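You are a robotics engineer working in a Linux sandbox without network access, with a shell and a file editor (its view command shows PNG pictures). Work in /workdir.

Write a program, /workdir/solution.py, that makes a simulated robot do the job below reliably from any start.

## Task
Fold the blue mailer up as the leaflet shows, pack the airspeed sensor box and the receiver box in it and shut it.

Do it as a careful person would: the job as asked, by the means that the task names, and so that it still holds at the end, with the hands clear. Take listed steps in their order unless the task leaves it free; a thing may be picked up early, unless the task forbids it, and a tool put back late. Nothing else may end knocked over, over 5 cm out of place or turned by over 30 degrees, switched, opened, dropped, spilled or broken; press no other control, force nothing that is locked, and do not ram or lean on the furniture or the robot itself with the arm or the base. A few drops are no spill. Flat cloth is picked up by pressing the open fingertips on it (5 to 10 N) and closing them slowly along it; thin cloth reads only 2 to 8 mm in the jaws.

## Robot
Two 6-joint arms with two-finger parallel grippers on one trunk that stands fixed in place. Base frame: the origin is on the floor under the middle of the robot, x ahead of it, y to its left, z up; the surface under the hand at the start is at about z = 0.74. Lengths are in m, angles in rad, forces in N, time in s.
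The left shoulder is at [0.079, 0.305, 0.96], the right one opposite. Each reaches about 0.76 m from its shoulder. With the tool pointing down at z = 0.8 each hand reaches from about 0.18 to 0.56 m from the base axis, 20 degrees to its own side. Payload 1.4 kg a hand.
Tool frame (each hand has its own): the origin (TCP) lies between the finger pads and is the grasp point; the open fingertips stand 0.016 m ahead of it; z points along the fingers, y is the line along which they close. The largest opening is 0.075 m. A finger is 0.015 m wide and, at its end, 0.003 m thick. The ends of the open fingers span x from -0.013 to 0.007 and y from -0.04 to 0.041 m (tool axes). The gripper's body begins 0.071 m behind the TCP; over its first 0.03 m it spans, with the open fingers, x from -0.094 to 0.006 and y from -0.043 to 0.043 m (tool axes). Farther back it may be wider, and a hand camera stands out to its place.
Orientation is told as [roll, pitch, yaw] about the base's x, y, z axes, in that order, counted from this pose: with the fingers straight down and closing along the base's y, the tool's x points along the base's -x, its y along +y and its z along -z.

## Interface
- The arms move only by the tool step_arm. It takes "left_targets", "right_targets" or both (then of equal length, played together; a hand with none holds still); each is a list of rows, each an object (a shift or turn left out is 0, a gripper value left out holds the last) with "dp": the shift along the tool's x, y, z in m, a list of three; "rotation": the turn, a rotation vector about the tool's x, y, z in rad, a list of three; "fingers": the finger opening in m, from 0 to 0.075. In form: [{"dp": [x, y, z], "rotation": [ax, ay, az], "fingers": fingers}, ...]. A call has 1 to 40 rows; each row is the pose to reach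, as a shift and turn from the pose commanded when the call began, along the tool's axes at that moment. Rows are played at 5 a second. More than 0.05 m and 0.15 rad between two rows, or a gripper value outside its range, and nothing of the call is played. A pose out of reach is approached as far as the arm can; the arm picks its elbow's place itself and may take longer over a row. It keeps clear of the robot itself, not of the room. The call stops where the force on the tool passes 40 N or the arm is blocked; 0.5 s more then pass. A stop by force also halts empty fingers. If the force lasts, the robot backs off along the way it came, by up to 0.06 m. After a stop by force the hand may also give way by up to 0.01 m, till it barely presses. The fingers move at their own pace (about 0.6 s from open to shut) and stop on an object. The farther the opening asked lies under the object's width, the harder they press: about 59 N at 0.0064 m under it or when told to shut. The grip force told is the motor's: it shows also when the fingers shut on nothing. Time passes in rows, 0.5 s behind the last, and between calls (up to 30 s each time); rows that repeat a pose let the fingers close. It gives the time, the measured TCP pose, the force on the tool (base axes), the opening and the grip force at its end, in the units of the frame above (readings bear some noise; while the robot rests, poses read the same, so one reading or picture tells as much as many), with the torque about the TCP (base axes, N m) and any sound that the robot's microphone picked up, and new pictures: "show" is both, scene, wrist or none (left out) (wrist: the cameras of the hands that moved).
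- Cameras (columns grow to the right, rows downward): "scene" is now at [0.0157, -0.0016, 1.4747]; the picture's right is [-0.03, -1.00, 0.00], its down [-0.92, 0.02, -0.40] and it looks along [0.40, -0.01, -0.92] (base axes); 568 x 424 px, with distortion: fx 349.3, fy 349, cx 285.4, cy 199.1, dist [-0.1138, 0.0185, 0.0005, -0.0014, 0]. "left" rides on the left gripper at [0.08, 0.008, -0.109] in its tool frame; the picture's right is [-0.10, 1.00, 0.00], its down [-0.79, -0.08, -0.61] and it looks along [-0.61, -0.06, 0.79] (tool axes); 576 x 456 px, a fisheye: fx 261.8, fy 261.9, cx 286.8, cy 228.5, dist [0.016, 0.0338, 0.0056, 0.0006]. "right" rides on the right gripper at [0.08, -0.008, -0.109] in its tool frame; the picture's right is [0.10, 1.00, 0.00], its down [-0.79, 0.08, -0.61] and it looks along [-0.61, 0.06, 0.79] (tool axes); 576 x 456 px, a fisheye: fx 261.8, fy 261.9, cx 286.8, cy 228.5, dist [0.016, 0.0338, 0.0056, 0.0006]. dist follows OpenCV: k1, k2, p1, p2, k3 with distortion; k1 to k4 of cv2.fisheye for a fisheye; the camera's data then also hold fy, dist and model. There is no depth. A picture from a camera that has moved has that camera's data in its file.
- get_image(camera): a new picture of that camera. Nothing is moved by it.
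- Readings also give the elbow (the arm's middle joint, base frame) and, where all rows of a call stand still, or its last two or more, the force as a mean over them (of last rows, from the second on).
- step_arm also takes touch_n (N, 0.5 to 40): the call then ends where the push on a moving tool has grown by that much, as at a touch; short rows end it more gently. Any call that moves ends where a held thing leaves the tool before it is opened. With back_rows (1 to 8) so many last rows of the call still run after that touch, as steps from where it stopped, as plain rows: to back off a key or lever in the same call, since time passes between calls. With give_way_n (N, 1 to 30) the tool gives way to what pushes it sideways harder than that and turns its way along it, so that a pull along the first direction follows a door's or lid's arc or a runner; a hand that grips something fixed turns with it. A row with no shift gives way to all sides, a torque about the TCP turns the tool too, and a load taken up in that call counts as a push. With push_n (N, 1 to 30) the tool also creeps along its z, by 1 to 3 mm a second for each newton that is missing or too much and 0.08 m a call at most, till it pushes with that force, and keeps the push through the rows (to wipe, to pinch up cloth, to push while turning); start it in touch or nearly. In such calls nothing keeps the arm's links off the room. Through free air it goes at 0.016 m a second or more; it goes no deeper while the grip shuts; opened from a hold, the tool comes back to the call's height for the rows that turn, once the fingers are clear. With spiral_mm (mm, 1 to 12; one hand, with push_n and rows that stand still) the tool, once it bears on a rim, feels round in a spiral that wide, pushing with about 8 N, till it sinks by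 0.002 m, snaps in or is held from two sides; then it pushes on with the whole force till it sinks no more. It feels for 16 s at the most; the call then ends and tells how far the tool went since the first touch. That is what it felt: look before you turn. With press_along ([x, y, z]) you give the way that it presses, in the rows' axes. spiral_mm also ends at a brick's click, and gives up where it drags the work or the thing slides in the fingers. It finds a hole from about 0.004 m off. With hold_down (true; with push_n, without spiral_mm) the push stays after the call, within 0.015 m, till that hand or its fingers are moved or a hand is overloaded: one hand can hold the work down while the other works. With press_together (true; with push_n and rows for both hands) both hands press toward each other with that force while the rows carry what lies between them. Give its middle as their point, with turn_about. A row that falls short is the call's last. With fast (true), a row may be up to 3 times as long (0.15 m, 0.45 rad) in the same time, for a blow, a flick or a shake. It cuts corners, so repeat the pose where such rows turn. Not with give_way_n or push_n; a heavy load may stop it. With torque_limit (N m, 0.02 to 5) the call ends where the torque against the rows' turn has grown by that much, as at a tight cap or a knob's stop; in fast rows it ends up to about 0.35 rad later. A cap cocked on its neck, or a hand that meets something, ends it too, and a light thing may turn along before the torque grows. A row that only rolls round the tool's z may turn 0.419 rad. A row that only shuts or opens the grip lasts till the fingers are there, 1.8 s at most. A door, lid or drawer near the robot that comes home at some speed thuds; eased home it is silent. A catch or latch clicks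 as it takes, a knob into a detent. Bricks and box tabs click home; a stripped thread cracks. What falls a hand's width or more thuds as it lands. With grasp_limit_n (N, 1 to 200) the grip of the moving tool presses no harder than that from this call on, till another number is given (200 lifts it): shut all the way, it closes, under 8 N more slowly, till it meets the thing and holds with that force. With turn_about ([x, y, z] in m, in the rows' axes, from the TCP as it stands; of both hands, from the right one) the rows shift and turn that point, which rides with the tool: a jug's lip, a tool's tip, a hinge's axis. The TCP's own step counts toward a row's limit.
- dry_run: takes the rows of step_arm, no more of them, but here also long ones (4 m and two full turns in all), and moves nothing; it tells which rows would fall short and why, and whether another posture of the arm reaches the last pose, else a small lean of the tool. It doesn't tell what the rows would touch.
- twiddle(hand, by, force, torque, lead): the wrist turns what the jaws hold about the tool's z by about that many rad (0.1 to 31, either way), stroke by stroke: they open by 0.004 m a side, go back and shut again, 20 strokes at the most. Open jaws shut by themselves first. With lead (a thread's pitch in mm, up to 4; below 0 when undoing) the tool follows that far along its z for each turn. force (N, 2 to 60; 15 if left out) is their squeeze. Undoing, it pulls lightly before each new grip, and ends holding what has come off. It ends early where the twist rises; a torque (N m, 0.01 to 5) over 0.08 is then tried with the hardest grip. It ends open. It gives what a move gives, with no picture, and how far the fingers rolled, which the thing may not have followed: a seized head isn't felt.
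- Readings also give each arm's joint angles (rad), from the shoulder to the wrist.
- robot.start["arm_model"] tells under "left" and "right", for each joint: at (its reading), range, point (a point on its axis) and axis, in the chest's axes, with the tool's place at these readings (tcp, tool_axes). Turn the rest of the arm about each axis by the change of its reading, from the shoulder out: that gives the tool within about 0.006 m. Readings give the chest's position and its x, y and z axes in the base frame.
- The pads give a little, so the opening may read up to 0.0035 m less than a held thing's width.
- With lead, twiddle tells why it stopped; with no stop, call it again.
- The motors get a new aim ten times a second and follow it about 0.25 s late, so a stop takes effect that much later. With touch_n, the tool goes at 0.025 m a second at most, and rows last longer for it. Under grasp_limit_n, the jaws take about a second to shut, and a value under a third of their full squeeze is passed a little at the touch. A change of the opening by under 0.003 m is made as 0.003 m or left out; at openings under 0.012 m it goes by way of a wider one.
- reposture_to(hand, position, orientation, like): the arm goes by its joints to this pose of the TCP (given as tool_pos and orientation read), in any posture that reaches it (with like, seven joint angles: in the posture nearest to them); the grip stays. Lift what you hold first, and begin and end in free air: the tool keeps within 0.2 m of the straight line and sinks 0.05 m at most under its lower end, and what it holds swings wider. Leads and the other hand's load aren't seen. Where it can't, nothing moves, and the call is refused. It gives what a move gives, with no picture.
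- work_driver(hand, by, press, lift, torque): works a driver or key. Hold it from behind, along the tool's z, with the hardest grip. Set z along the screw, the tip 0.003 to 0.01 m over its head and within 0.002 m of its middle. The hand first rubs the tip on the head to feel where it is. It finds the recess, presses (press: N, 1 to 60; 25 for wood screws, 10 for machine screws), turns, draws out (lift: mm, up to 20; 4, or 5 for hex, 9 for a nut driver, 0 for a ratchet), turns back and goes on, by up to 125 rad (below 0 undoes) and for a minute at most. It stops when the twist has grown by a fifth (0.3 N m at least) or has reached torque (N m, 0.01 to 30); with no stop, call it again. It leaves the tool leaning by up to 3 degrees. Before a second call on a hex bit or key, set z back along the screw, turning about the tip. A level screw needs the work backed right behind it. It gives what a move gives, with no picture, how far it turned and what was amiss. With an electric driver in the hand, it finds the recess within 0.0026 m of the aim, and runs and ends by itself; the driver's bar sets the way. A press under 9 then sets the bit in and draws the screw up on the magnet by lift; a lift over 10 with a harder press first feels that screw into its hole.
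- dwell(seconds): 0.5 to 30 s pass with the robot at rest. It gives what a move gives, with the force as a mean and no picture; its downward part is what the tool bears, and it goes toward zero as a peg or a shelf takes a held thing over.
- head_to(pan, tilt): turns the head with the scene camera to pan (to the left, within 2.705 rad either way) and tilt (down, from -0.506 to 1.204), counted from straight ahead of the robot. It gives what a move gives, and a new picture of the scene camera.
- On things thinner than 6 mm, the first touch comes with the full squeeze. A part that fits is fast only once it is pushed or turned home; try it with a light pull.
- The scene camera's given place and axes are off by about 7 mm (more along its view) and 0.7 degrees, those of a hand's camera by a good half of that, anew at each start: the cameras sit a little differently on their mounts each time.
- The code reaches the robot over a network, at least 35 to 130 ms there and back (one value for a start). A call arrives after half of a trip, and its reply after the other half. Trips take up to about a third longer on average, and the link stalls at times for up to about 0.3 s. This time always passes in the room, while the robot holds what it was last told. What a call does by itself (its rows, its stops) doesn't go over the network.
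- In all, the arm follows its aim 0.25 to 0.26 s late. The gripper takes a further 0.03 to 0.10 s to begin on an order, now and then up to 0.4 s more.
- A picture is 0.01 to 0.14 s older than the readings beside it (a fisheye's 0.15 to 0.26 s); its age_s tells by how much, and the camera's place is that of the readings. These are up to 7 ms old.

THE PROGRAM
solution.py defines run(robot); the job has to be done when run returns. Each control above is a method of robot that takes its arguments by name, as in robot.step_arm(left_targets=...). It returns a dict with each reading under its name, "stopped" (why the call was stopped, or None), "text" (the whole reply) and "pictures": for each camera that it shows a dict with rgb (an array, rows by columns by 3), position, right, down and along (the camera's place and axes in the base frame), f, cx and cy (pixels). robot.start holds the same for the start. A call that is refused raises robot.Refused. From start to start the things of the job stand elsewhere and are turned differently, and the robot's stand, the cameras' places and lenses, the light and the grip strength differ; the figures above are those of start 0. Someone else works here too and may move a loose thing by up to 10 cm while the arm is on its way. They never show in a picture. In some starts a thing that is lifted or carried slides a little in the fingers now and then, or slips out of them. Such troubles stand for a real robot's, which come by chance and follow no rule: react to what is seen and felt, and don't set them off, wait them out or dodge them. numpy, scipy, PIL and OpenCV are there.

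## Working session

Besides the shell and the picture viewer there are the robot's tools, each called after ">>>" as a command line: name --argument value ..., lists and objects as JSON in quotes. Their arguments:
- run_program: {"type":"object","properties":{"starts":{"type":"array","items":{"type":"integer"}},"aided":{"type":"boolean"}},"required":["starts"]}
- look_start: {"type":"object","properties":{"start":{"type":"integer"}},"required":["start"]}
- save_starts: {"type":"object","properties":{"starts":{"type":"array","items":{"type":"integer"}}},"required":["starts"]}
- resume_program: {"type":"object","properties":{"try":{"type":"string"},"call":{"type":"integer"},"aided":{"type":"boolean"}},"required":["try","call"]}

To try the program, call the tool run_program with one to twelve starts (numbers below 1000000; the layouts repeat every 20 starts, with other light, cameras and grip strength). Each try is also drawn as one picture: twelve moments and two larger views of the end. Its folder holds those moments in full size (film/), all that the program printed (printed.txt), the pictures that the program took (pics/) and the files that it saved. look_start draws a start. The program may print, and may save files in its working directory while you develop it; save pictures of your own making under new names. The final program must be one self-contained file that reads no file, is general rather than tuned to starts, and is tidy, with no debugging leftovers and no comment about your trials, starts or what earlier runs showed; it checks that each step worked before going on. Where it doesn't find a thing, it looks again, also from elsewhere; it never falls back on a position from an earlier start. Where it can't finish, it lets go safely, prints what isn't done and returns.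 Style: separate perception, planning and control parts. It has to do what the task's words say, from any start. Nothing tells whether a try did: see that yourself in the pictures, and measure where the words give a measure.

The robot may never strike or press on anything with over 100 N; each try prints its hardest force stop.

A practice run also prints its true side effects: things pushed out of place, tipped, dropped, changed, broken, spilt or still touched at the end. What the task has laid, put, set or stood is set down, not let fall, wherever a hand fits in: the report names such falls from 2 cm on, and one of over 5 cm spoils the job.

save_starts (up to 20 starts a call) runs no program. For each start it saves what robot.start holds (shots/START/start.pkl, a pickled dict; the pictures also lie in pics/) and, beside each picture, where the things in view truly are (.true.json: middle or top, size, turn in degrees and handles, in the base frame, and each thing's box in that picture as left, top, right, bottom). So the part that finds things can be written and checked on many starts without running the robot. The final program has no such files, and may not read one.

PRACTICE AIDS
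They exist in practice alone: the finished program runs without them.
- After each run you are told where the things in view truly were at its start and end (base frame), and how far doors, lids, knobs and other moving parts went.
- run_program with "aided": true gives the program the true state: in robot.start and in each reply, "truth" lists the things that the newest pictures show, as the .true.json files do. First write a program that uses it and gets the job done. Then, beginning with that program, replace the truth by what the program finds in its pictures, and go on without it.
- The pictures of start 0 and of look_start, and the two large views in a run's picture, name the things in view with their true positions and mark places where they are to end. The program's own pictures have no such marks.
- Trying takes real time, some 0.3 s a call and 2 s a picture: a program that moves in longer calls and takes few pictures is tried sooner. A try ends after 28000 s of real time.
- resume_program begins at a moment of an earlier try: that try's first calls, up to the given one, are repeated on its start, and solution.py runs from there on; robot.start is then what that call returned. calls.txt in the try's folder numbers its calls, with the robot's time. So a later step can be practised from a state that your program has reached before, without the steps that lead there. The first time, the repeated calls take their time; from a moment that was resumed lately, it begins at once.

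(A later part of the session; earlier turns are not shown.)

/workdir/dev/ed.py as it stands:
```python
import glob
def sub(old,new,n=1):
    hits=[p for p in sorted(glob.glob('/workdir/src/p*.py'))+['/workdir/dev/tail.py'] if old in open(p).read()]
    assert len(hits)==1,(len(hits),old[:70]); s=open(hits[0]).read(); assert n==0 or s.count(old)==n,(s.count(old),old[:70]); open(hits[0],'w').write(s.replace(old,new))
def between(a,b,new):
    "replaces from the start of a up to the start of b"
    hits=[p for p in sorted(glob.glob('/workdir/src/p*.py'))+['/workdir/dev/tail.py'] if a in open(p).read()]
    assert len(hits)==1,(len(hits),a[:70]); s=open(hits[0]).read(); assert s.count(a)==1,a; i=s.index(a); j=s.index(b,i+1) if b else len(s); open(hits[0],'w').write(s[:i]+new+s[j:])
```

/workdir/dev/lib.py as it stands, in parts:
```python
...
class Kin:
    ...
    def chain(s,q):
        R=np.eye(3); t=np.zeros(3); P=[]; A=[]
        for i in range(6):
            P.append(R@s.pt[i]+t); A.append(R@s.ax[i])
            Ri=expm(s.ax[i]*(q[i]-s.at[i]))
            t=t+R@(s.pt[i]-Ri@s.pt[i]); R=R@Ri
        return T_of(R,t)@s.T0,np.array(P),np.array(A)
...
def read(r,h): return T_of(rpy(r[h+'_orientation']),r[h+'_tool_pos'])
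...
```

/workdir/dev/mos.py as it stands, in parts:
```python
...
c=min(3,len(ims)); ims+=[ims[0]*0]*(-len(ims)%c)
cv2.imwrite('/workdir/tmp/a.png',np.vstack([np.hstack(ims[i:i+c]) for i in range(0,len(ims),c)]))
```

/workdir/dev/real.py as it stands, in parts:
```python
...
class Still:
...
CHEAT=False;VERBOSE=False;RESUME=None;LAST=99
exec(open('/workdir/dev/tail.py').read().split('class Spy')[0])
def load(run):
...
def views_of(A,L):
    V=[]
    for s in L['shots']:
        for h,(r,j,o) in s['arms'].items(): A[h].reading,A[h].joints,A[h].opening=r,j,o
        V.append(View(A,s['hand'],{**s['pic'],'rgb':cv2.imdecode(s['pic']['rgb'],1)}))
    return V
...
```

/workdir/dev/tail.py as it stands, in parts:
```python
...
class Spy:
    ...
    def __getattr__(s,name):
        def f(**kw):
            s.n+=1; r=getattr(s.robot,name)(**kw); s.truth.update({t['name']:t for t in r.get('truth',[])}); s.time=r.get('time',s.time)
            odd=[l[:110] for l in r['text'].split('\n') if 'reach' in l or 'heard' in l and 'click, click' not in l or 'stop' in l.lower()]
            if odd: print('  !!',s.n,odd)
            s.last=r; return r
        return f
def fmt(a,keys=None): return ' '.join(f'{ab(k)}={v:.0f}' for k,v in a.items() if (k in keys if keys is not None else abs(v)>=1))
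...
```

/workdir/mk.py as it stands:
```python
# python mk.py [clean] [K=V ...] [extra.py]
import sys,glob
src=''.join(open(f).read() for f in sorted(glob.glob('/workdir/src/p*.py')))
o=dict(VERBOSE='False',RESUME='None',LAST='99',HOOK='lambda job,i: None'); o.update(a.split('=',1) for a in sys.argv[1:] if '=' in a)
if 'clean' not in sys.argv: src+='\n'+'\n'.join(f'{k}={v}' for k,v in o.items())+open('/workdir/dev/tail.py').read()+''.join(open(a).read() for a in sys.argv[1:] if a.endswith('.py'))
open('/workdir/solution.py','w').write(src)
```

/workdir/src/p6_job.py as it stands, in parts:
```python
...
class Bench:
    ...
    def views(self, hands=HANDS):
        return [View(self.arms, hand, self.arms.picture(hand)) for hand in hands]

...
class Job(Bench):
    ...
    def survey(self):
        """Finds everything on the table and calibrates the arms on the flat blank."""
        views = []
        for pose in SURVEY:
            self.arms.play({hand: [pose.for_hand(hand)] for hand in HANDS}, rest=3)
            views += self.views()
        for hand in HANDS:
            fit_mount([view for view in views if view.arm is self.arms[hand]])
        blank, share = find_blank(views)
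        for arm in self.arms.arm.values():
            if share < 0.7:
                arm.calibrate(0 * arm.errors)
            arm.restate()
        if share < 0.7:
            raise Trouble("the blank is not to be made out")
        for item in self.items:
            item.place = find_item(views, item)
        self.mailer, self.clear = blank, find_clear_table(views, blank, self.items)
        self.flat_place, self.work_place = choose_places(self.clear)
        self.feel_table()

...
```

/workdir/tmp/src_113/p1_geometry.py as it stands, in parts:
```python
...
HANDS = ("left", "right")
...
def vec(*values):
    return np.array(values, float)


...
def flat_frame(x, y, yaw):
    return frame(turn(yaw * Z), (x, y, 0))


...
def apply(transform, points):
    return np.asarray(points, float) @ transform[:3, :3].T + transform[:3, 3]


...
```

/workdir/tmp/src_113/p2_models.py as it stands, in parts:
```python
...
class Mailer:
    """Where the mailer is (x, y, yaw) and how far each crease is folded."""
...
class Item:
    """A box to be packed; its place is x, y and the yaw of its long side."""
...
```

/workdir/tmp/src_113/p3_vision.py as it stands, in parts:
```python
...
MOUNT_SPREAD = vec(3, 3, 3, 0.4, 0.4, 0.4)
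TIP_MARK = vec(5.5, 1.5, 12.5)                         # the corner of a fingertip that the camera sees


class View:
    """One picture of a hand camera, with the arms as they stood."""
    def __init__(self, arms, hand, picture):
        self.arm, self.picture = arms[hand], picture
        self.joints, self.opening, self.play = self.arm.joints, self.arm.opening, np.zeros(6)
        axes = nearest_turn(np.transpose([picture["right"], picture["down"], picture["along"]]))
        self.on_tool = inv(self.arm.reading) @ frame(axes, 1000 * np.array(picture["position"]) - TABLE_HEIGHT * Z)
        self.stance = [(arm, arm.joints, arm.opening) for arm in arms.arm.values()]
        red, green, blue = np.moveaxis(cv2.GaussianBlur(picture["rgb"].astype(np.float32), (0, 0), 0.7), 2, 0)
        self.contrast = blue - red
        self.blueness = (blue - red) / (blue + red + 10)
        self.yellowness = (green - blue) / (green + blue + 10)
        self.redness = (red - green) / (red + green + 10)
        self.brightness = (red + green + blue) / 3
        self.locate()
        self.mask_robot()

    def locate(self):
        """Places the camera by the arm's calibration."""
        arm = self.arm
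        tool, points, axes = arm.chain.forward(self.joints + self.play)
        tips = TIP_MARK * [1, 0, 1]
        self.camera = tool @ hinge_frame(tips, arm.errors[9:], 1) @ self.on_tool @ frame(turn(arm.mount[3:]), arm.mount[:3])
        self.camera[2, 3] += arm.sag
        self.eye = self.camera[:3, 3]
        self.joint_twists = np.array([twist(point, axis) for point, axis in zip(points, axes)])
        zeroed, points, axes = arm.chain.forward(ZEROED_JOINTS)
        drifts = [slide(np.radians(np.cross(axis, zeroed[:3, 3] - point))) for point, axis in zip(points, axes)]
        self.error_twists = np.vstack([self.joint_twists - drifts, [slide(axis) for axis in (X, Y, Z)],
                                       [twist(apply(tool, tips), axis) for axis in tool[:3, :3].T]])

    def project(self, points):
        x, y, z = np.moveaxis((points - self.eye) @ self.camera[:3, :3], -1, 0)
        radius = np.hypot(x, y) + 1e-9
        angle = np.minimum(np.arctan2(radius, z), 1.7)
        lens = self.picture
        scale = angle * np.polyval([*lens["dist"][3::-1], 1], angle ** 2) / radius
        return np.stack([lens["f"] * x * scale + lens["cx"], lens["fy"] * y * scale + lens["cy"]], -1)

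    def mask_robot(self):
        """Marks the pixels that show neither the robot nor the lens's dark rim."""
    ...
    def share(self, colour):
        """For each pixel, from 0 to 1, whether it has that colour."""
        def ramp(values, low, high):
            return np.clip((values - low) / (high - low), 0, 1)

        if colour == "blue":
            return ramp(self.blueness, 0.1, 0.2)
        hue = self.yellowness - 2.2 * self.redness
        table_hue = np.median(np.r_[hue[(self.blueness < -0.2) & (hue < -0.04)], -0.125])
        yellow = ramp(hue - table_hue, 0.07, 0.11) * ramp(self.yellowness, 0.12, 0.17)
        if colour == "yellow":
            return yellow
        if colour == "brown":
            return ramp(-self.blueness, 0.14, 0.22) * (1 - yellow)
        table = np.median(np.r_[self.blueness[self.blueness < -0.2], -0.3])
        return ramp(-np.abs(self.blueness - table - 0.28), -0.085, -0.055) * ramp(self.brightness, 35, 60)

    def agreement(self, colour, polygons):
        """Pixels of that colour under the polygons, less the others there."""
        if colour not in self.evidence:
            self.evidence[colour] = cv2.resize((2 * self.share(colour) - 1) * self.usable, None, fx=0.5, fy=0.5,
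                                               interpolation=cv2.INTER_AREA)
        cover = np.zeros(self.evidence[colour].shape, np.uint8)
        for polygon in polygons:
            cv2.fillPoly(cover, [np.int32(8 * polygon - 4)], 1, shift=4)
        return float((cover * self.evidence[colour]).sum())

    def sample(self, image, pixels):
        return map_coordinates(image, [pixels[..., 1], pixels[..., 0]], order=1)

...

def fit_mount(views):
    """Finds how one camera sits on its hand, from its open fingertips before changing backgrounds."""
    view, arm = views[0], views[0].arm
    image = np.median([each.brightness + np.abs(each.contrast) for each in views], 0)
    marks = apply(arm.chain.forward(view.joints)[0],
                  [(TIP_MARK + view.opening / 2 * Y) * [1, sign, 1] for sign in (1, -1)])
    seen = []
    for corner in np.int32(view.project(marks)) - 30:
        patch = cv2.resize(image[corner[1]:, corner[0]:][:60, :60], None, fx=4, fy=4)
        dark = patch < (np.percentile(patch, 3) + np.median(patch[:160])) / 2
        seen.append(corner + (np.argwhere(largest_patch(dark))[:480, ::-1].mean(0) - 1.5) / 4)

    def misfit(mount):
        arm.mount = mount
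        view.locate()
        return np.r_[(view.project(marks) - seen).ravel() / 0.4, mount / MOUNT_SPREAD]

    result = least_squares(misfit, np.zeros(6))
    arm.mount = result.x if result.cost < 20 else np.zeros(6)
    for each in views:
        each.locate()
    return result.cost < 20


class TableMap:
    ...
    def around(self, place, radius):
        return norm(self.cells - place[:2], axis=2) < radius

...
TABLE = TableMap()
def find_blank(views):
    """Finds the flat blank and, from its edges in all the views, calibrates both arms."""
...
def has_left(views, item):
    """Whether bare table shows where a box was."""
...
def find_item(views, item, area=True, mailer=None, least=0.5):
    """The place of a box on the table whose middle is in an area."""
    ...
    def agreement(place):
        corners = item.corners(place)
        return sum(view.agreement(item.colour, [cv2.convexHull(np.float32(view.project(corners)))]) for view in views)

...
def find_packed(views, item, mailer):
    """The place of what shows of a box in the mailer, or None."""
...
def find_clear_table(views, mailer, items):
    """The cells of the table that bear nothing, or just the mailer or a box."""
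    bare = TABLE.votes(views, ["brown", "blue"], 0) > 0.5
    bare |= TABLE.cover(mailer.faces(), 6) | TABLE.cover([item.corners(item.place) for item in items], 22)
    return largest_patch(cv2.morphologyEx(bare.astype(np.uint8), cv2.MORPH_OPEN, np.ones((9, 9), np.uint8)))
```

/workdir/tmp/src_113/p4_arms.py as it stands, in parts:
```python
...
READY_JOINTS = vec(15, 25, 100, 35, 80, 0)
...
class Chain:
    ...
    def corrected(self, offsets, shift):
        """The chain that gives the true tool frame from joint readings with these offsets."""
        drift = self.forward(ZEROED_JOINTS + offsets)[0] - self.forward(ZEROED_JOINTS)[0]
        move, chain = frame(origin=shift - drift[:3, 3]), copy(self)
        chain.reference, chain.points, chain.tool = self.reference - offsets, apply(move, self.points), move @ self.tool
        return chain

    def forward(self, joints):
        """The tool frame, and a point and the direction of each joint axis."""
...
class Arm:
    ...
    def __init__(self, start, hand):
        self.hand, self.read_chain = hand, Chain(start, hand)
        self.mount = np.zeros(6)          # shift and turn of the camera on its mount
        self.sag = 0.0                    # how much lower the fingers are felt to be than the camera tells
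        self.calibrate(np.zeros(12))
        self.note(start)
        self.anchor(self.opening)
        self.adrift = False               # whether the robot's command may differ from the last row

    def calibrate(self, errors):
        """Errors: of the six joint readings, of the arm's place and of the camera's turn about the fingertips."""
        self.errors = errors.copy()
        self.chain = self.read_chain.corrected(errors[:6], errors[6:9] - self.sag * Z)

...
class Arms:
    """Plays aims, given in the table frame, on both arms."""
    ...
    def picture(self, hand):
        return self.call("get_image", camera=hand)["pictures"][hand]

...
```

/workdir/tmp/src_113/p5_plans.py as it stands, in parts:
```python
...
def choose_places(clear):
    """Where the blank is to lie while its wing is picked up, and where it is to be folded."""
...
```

```bash
cd /workdir; python - <<'E'
import sys; sys.path.insert(0,'/workdir/dev')
from ed import *
sub('''TIP_MARK = vec(5.5, 1.5, 12.5)                         # the corner of a fingertip that the camera sees
''','''TIP_MARK = vec(5.5, 1.5, 12.5)                        # the corner of a fingertip that the camera sees
TABLE_COLOUR = vec(97, 74.5, 50.5)                    # what the cameras are balanced to
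''')
between('''        red, green, blue = np.moveaxis(cv2.GaussianBlur''','''    def locate(self):''','''        self.develop()
        self.locate()
        self.mask_robot()

    def develop(self):
        """Splits the picture into measures of colour, free of the camera's cast."""
        self.rgb = cv2.GaussianBlur(np.float32(self.picture["rgb"] * self.arm.gains), (0, 0), 0.7)
        red, green, blue = np.moveaxis(self.rgb, 2, 0)
        self.contrast = blue - red
        self.blueness = (blue - red) / (blue + red + 10)
        self.yellowness = (green - blue) / (green + blue + 10)
        self.redness = (red - green) / (red + green + 10)
        self.brightness = (red + green + blue) / 3

''')
between('''        hue = self.yellowness - 2.2''','''    def agreement(self, colour, polygons):''','''        yellow = ramp(self.yellowness - 2.2 * self.redness, -0.02, 0.02) * ramp(self.yellowness, 0.12, 0.17)
        if colour == "yellow":
            return yellow
        if colour == "brown":
            return ramp(-self.blueness, 0.14, 0.22) * (1 - yellow)
        return ramp(-np.abs(self.blueness + 0.015), -0.085, -0.055) * ramp(self.brightness, 35, 60)

''')
sub('''def fit_mount(views):
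''','''def fit_colours(views):
    """Balances one camera's colours on the table, which fills most of its views."""
    views[0].arm.gains *= TABLE_COLOUR / np.median(np.vstack([view.rgb[view.blueness < -0.15] for view in views]), 0)
    for view in views:
        view.develop()


def fit_mount(views):
''')
sub('''        self.sag = 0.0   ''','''        self.gains = np.ones(3)           # of the camera's red, green and blue
        self.sag = 0.0   ''')
sub('''            fit_mount([view for view in views if view.arm is self.arms[hand]])
''','''            own = [view for view in views if view.arm is self.arms[hand]]
            fit_colours(own)
            fit_mount(own)
''')
E
cat >> dev/real.py <<'E'
_load=load
def load(run,cast=None):
    D,A=_load(run); V=[v for L in D['looks'][:10] if L['step']=='survey' for v in views_of(A,L)]
    if V and 'fit_colours' in globals():
        for h in HANDS: fit_colours([v for v in V if v.arm is A[h]])
    return D,A
E
cat > tmp/t16.py <<'E'
import sys; exec(open('/workdir/dev/real.py').read())
import glob
# colour measures on the true box tops and the table round them, after balance
S={}
for run in sys.argv[1:]:
  for d in sorted(glob.glob(f'/workdir/runs/{run}*')):
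    D,A=load(os.path.basename(d))
    for L in D['looks']:
        if not (L['step']=='survey' or L['step'][:4] in('set_','pack')): continue
        for v in views_of(A,L):
            for n,c,size in (('airspeed sensor box','white',vec(76,48,19)),('receiver box','yellow',vec(64,42,18))):
                t=L['truth'].get(n)
                if not t or t.get('tilt') or t['centre'][2]>0.7505: continue
                F=D['G']@flat_frame(1000*t['centre'][0],1000*t['centre'][1],t['yaw'])
                g=np.dstack(np.meshgrid(*[np.linspace(-.35,.35,9)*s for s in size[:2]],size[2])).reshape(-1,3); p=v.project(apply(F,g)); u=v.sample(v.usable,p)>.99
                if u.sum()<60: continue
                hue=v.yellowness-2.2*v.redness
                S.setdefault(c,[]).append([np.median(v.sample(a,p)[u]) for a in (hue,v.yellowness,v.blueness,v.brightness)]+[v.sample(v.share(c),p)[u].mean(),norm(v.eye-F[:3,3])])
            m=(v.blueness<-.2)&(v.usable>0)&(v.yellowness<.27)&(v.redness<.2)
            if m.sum()>5000: hue=(v.yellowness-2.2*v.redness)[m]; S.setdefault('table',[]).append([*np.percentile(hue,[5,50,95]),*np.percentile(v.blueness[m],[5,50,95])])
np.set_printoptions(precision=3)
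for k,v in S.items():
    v=np.array(v); print(k,len(v)); 
    if k!='table': v=v[v[:,5]<330]
    print(np.percentile(v,[1,5,10,25,50,95,99],0))
E
time python tmp/t16.py 113
```

```text
white 284
[[  0.009   0.013  -0.053  94.834   0.993 135.998]
 [  0.01    0.015  -0.045 104.034   1.    144.822]
 [  0.011   0.02   -0.04  109.336   1.    148.179]
 [  0.015   0.023  -0.036 127.35    1.    162.14 ]
 [  0.018   0.025  -0.029 153.379   1.    202.24 ]
 [  0.024   0.036  -0.018 184.282   1.    318.732]
 [  0.025   0.039  -0.015 188.976   1.    325.289]]
yellow 407
[[  0.085   0.237  -0.666  67.148   0.953 145.972]
 [  0.098   0.247  -0.605  75.336   0.979 149.288]
 [  0.104   0.259  -0.57   84.188   0.991 153.392]
 [  0.244   0.427  -0.547  92.821   1.    195.589]
 [  0.271   0.458  -0.522 102.959   1.    246.285]
 [  0.357   0.549  -0.31  134.007   1.    317.928]
 [  0.42    0.612  -0.301 144.13    1.    321.883]]
table 647
[[-0.133 -0.106 -0.089 -0.362 -0.311 -0.282]
 [-0.13  -0.105 -0.087 -0.34  -0.306 -0.276]
 [-0.129 -0.104 -0.085 -0.332 -0.303 -0.272]
 [-0.125 -0.101 -0.082 -0.326 -0.299 -0.266]
 [-0.119 -0.097 -0.076 -0.321 -0.295 -0.26 ]
 [-0.107 -0.094 -0.063 -0.31  -0.286 -0.243]
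 [-0.105 -0.093 -0.059 -0.304 -0.282 -0.233]]
real	0m15.796s
user	0m14.320s
sys	0m1.358s
```

```bash
cd /workdir; cat > tmp/t17.py <<'E'
import sys; exec(open('/workdir/dev/real.py').read())
rng=np.random.default_rng(int(sys.argv[1])); K=float(sys.argv[2])
_vo=views_of
def views_of(A,L):
    V=[]
    for s in L['shots']:
        for h,(r,j,o) in s['arms'].items(): A[h].reading,A[h].joints,A[h].opening=r,j,o
        V.append(View(A,s['hand'],{**s['pic'],'rgb':np.clip(cv2.imdecode(s['pic']['rgb'],1)*CAST[s['hand']],0,255).astype(np.uint8)}))
    return V
for run in sys.argv[3:]:
  for d in sorted(glob.glob(f'/workdir/runs/{run}*')):
    CAST={h:np.exp(K*rng.choice([-1,1],3)*[1,0,1]+K*rng.uniform(-2,1)) for h in HANDS}
    D,A0=_load(os.path.basename(d)); A=Arms(Still(D['start']))
    V=[v for L in D['looks'][:10] for v in views_of(A,L)]
    for h in HANDS: own=[v for v in V if v.arm is A[h]]; fit_colours(own); ok=fit_mount(own)
    blank,share=find_blank(V); items={n:Item(n,c,s) for n,c,s in (('airspeed sensor box','white',vec(76,48,19)),('receiver box','yellow',vec(64,42,18)))}
    dcal=max(norm((A[h].chain.forward(READY_JOINTS)[0]-A0[h].read_chain.corrected(A0[h].errors[:6],A0[h].errors[6:9]).forward(READY_JOINTS)[0])[:3,3]) for h in HANDS)
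    def tr(T,n):
        t=T.get(n)
        if not t: return None
        F=D['G']@flat_frame(1000*t['centre'][0],1000*t['centre'][1],t['yaw']); return vec(F[0,3],F[1,3],t['yaw'],1000*t['centre'][2])
    def err(p,t): return f"{norm(p[:2]-t[:2]):.0f}/{abs((p[2]-t[2]+90)%180-90):.0f}"
    T={k:t for L in D['looks'][:10] for k,t in L['truth'].items()}; o=[]
    for n,it in items.items(): it.place=find_item(V,it); o.append(err(it.place,tr(T,n)))
    clear=find_clear_table(V,blank,items.values()); pl=choose_places(clear); pl0=choose_places(D['clear'])
    for h in HANDS: A[h].sag=A0[h].sag; A[h].calibrate(A[h].errors)
    s2=[];s3=[];bad=[]
    for L in D['looks'][10:]:
        if L['step'][:4] not in ('set_','pack'): continue
        n=[k for k,i in items.items() if i.colour in L['step']][0]; it=items[n]; t=tr(L['truth'],n)
        if t is None: continue
        V=views_of(A,L)
        if len(V)==1 and 'result' not in L and t[3]<750.5:
            try: s2.append(err(find_item(V,it,TABLE.around(t,130)&clear,least=.35),t))
            except Trouble: s2.append('NONE')
        elif len(V)==1 and 'result' not in L and t[3]<754:
            p=find_packed(V,it,Mailer(*L['prior'])); s3.append('NONE' if p is None else f'{norm(p[:2]-t[:2]):.0f}')
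        elif len(V)>1 and t[3]<750.5 and has_left(V,replace(it,place=t[:3])): bad.append(L['n'])
    print(d[-11:],f'share {share:.2f} dcal {dcal:.1f}',o,'places',(pl[0]-pl0[0])[:2],'sight',' '.join(s2),'packed',' '.join(s3),'left?',bad,flush=True)
E
(python tmp/t17.py 1 0 113 > tmp/o1.txt 2>&1 &  python tmp/t17.py 2 0.1 108 > tmp/o2.txt 2>&1; wait); cat tmp/o1.txt tmp/o2.txt
```

```text
113_start48 share 0.92 dcal 0.2 ['2/1', '2/0'] places [0. 0.] sight 3/0 4/0 3/0 3/0 2/0 3/0 4/1 3/10 packed 9 6 left? []
113_start49 share 0.92 dcal 0.1 ['3/1', '2/0'] places [0. 0.] sight 2/1 3/2 3/0 3/5 4/0 3/1 3/0 3/2 packed 7 5 left? []
113_start50 share 0.92 dcal 0.0 ['2/1', '1/1'] places [ 0. -4.] sight 2/0 3/0 1/1 1/0 4/0 4/0 4/1 3/0 1/0 1/0 packed 10 7 left? []
113_start51 share 0.91 dcal 0.3 ['2/1', '1/0'] places [  0. -76.] sight 2/1 3/0 4/1 6/0 3/2 3/1 packed 11 5 left? []
113_start52 share 0.89 dcal 0.2 ['2/0', '2/0'] places [0. 0.] sight 6/0 4/0 2/0 5/1 4/0 2/3 3/0 4/1 3/2 6/19 packed 10 3 left? []
113_start53 share 0.93 dcal 0.1 ['7/3', '2/0'] places [0. 0.] sight 6/0 9/6 4/1 5/1 3/2 2/0 packed 10 4 left? []
113_start54 share 0.90 dcal 0.2 ['5/2', '2/0'] places [0. 0.] sight 8/1 8/2 2/2 2/1 3/1 2/4 packed 9 5 left? []
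113_start55 share 0.91 dcal 0.0 ['1/0', '2/1'] places [0. 0.] sight 6/2 6/0 2/1 1/0 1/0 1/1 3/0 1/0 packed 7 4 left? []
113_start56 share 0.91 dcal 0.1 ['3/4', '2/1'] places [0. 0.] sight 3/1 3/0 3/1 3/0 3/1 6/6 4/0 6/0 packed 8 7 left? []
113_start57 share 0.93 dcal 0.1 ['3/2', '3/0'] places [0. 0.] sight 5/2 2/0 4/0 4/1 4/0 5/2 3/1 4/1 packed 15 4 left? []
113_start58 share 0.89 dcal 0.0 ['6/1', '1/1'] places [0. 0.] sight 4/2 2/0 6/1 6/4 2/1 1/3 packed 12 6 left? []
113_start59 share 0.92 dcal 0.2 ['4/2', '1/0'] places [0. 0.] sight 2/0 3/6 3/2 3/0 2/0 2/0 packed 7 7 left? []
108_start27 share 0.89 dcal 0.0 ['3/0', '1/0'] places [0. 0.] sight 2/2 29/2 7/1 10/3 3/0 3/1 5/1 9/2 packed 10 9 left? []
108_start29 share 0.92 dcal 0.0 ['3/0', '3/1'] places [0. 0.] sight 1/2 2/0 4/1 4/0 4/1 4/0 2/1 2/0 packed 14 4 left? []
108_start36 share 0.92 dcal 0.1 ['5/0', '1/0'] places [0. 0.] sight 1/1 2/0 1/1 1/1 2/2 3/1 packed 8 9 left? []
108_start39 share 0.92 dcal 0.1 ['3/0', '2/0'] places [0. 0.] sight 1/1 3/0 1/1 3/1 1/0 2/3 packed 10 7 left? []
108_start40 share 0.93 dcal 0.0 ['3/2', '2/0'] places [0. 0.] sight 6/1 6/0 4/3 1/0 5/1 6/1 3/1 3/0 packed 11 9 left? []
108_start41 share 0.91 dcal 0.2 ['2/0', '1/0'] places [0. 0.] sight 10/2 NONE 12/3 32/2 0/0 3/4 4/0 5/1 1/1 2/1 packed 11 6 left? []
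108_start42 share 0.89 dcal 0.1 ['5/2', '2/1'] places [ 0. -4.] sight 0/1 1/0 1/1 2/3 2/1 3/0 2/2 packed 10 9 left? []
108_start43 share 0.92 dcal 0.1 ['2/0', '0/1'] places [0. 0.] sight 2/1 4/0 3/2 2/1 2/1 4/0 2/0 1/0 packed 12 5 left? []
108_start44 share 0.93 dcal 0.1 ['3/3', '1/0'] places [0. 0.] sight 3/1 3/0 1/1 2/2 2/0 4/1 0/2 1/2 packed 8 8 left? []
108_start45 share 0.91 dcal 0.0 ['1/2', '1/0'] places [0. 0.] sight 1/3 1/1 1/1 1/0 1/1 1/1 3/0 2/4 4/2 packed 12 left? []
108_start46 share 0.90 dcal 0.1 ['5/2', '2/2'] places [0. 0.] sight 7/0 8/1 5/1 5/1 6/1 6/2 packed 14 7 left? []
108_start47 share 0.89 dcal 0.0 ['2/3', '3/1'] places [0. 0.] sight 8/0 6/0 6/2 11/6 3/0 2/0 1/1 4/0 9/0 packed 11 7 left? []
```

```bash
cd /workdir; cat runs/114_start67/printed.txt; grep -n -v -E "step_arm$|get_image$" runs/114_start67/calls.txt | cut -c1-200; ls runs/114_start67/film
```

```text
fold side (right): stopped in row 3 (left hand): the arm was blocked (forearm on something outside); the commanded pose is now the measured one
fold ears (right): stopped in row 3 (left hand): the arm was blocked (forearm on something outside); the commanded pose is now the measured one
125:125 232.0 s dwell
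154:154 306.9 s dwell
175:175 369.2 s dwell
180:180 404.4 s dwell
201:201 467.8 s dwell
206:206 502.9 s dwell
303:303 678.7 s reposture_to
306:306 684.1 s reposture_to
317:317 701.4 s reposture_to
320:320 706.8 s reposture_to
336:336 759.4 s dwell
432:432 935.6 s dwell
458:458 989.5 s dwell
521:521 1102.7 s dwell
543:543 1146.5 s reposture_to
544:544 1147.2 s reposture_to
00_0s.png
01_41s.png
02_76s.png
03_101s.png
04_149s.png
05_232s.png
06_344s.png
07_531s.png
08_727s.png
09_852s.png
10_998s.png
11_1154s.png
```

```bash
cd /workdir; sed -n 270,345p runs/114_start67/calls.txt | awk '{printf "%s:%s:%s ",$1,$2,substr($4,1,1)}'; echo; cat runs/114_start67/pics/002_left.json | head -c 600; echo; python - <<'E'
import glob
fs=sorted(glob.glob('/workdir/runs/114_start67/pics/*.png'))
print(len(fs),[f.split('/')[-1][:-4] for f in fs[60:120]])
E
```

```text
270:623.5:s 271:624.9:s 272:627.2:s 273:629.2:s 274:631.4:s 275:632.8:s 276:634.6:s 277:636.5:s 278:637.9:s 279:639.3:s 280:641.5:s 281:643.5:s 282:645.7:s 283:647.1:s 284:649.5:s 285:650.8:s 286:652.2:s 287:654.8:s 288:656.5:s 289:657.9:s 290:660.6:s 291:662.4:s 292:665.2:s 293:668.2:s 294:668.3:g 295:668.4:g 296:671.4:s 297:671.5:g 298:671.6:g 299:675.0:s 300:675.1:g 301:676.5:s 302:677.9:s 303:678.7:r 304:680.5:s 305:683.3:s 306:684.1:r 307:687.1:s 308:687.1:g 309:687.2:g 310:690.2:s 311:690.3:g 312:690.4:g 313:697.8:s 314:697.9:g 315:699.2:s 316:700.6:s 317:701.4:r 318:703.2:s 319:706.0:s 320:706.8:r 321:709.8:s 322:709.9:g 323:710.0:g 324:713.0:s 325:713.1:g 326:713.2:g 327:720.1:s 328:720.2:g 329:721.5:s 330:724.9:s 331:725.0:g 332:727.0:s 333:729.2:s 334:731.4:s 335:733.8:s 336:759.4:d 337:762.0:s 338:763.4:s 339:766.0:s 340:769.2:s 341:772.0:s 342:775.0:s 343:775.1:g 344:775.2:g 345:778.2:s 
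{"position": [0.22, 0.1951, 1.0567], "right": [0.0915, 0.9843, -0.151], "down": [0.6026, 0.066, 0.7952], "along": [0.7927, -0.1637, -0.5872], "f": 261.8, "cx": 286.8, "cy": 228.5, "fy": 261.9, "dist": [0.016, 0.0338, 0.0056, 0.0006], "model": "fisheye", "age_s": 0.218}
159 ['224_right', '226_left', '227_right', '230_right', '233_left', '252_left', '253_right', '255_left', '256_right', '258_right', '262_left', '271_left', '272_right', '274_left', '276_right', '278_right', '281_left', '283_left', '286_left', '338_left', '339_right', '341_left', '342_right', '344_left', '352_left', '353_right', '356_left', '357_right', '359_left', '367_left', '368_right', '370_left', '371_right', '373_left', '376_right', '390_left', '391_right', '393_left', '394_right', '396_left', '399_right', '408_left', '409_right', '411_left', '412_right', '414_left', '417_right', '419_right', '422_right', '448_left', '449_right', '451_left', '452_right', '455_left', '464_left', '465_right', '467_left', '468_right', '470_right', '473_left']
```

```bash
cd /workdir; cat > dev/pics.py <<'E'
# python dev/pics.py RUN name1,name2 [cols]
import cv2,sys,numpy as np
ims=[]
for n in sys.argv[2].split(','):
    im=cv2.imread(f'/workdir/runs/{sys.argv[1]}/pics/{n}.png'); im=(255*(im/255.)**0.75).astype(np.uint8); cv2.putText(im,n,(5,20),0,.6,(0,255,255)); ims.append(im)
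c=int(sys.argv[3]) if len(sys.argv)>3 else 3; ims+=[ims[0]*0]*(-len(ims)%c)
cv2.imwrite('/workdir/tmp/a.png',np.vstack([np.hstack(ims[i:i+c]) for i in range(0,len(ims),c)]))
E
python dev/pics.py 114_start67 338_left,339_right,344_left,356_left,357_right,359_left
```

```text
(no output)
```

View /workdir/tmp/a.png

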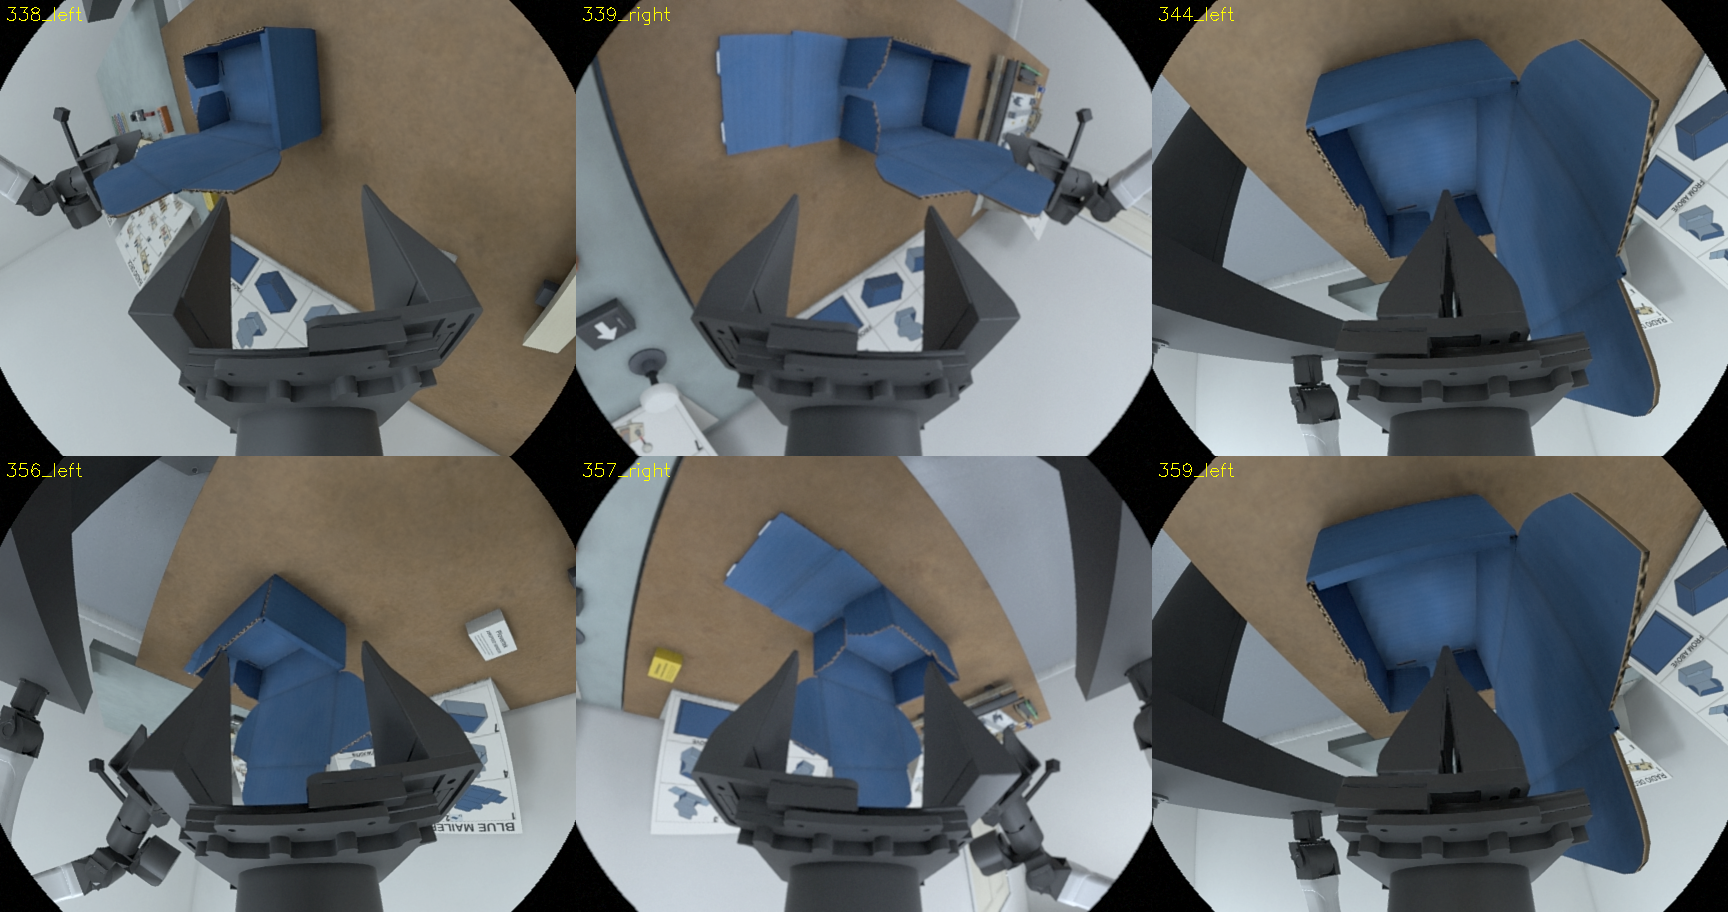

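```bash
cd /workdir; python - <<'E'
import sys; sys.path.insert(0,'/workdir/dev')
from ed import *
sub('''            if odd: print('  !!',s.n,odd)
''','''            if odd: print('  !!',s.n,odd)
            if r.get('stopped') and 'held thing' not in r['stopped']: print('  STOP',{k:v for k,v in r.items() if k.startswith(('left','right')) and k.endswith(('pos','tion','force','angles','elbow'))})
''')
E
python mk.py
```

```text
(no output)
```

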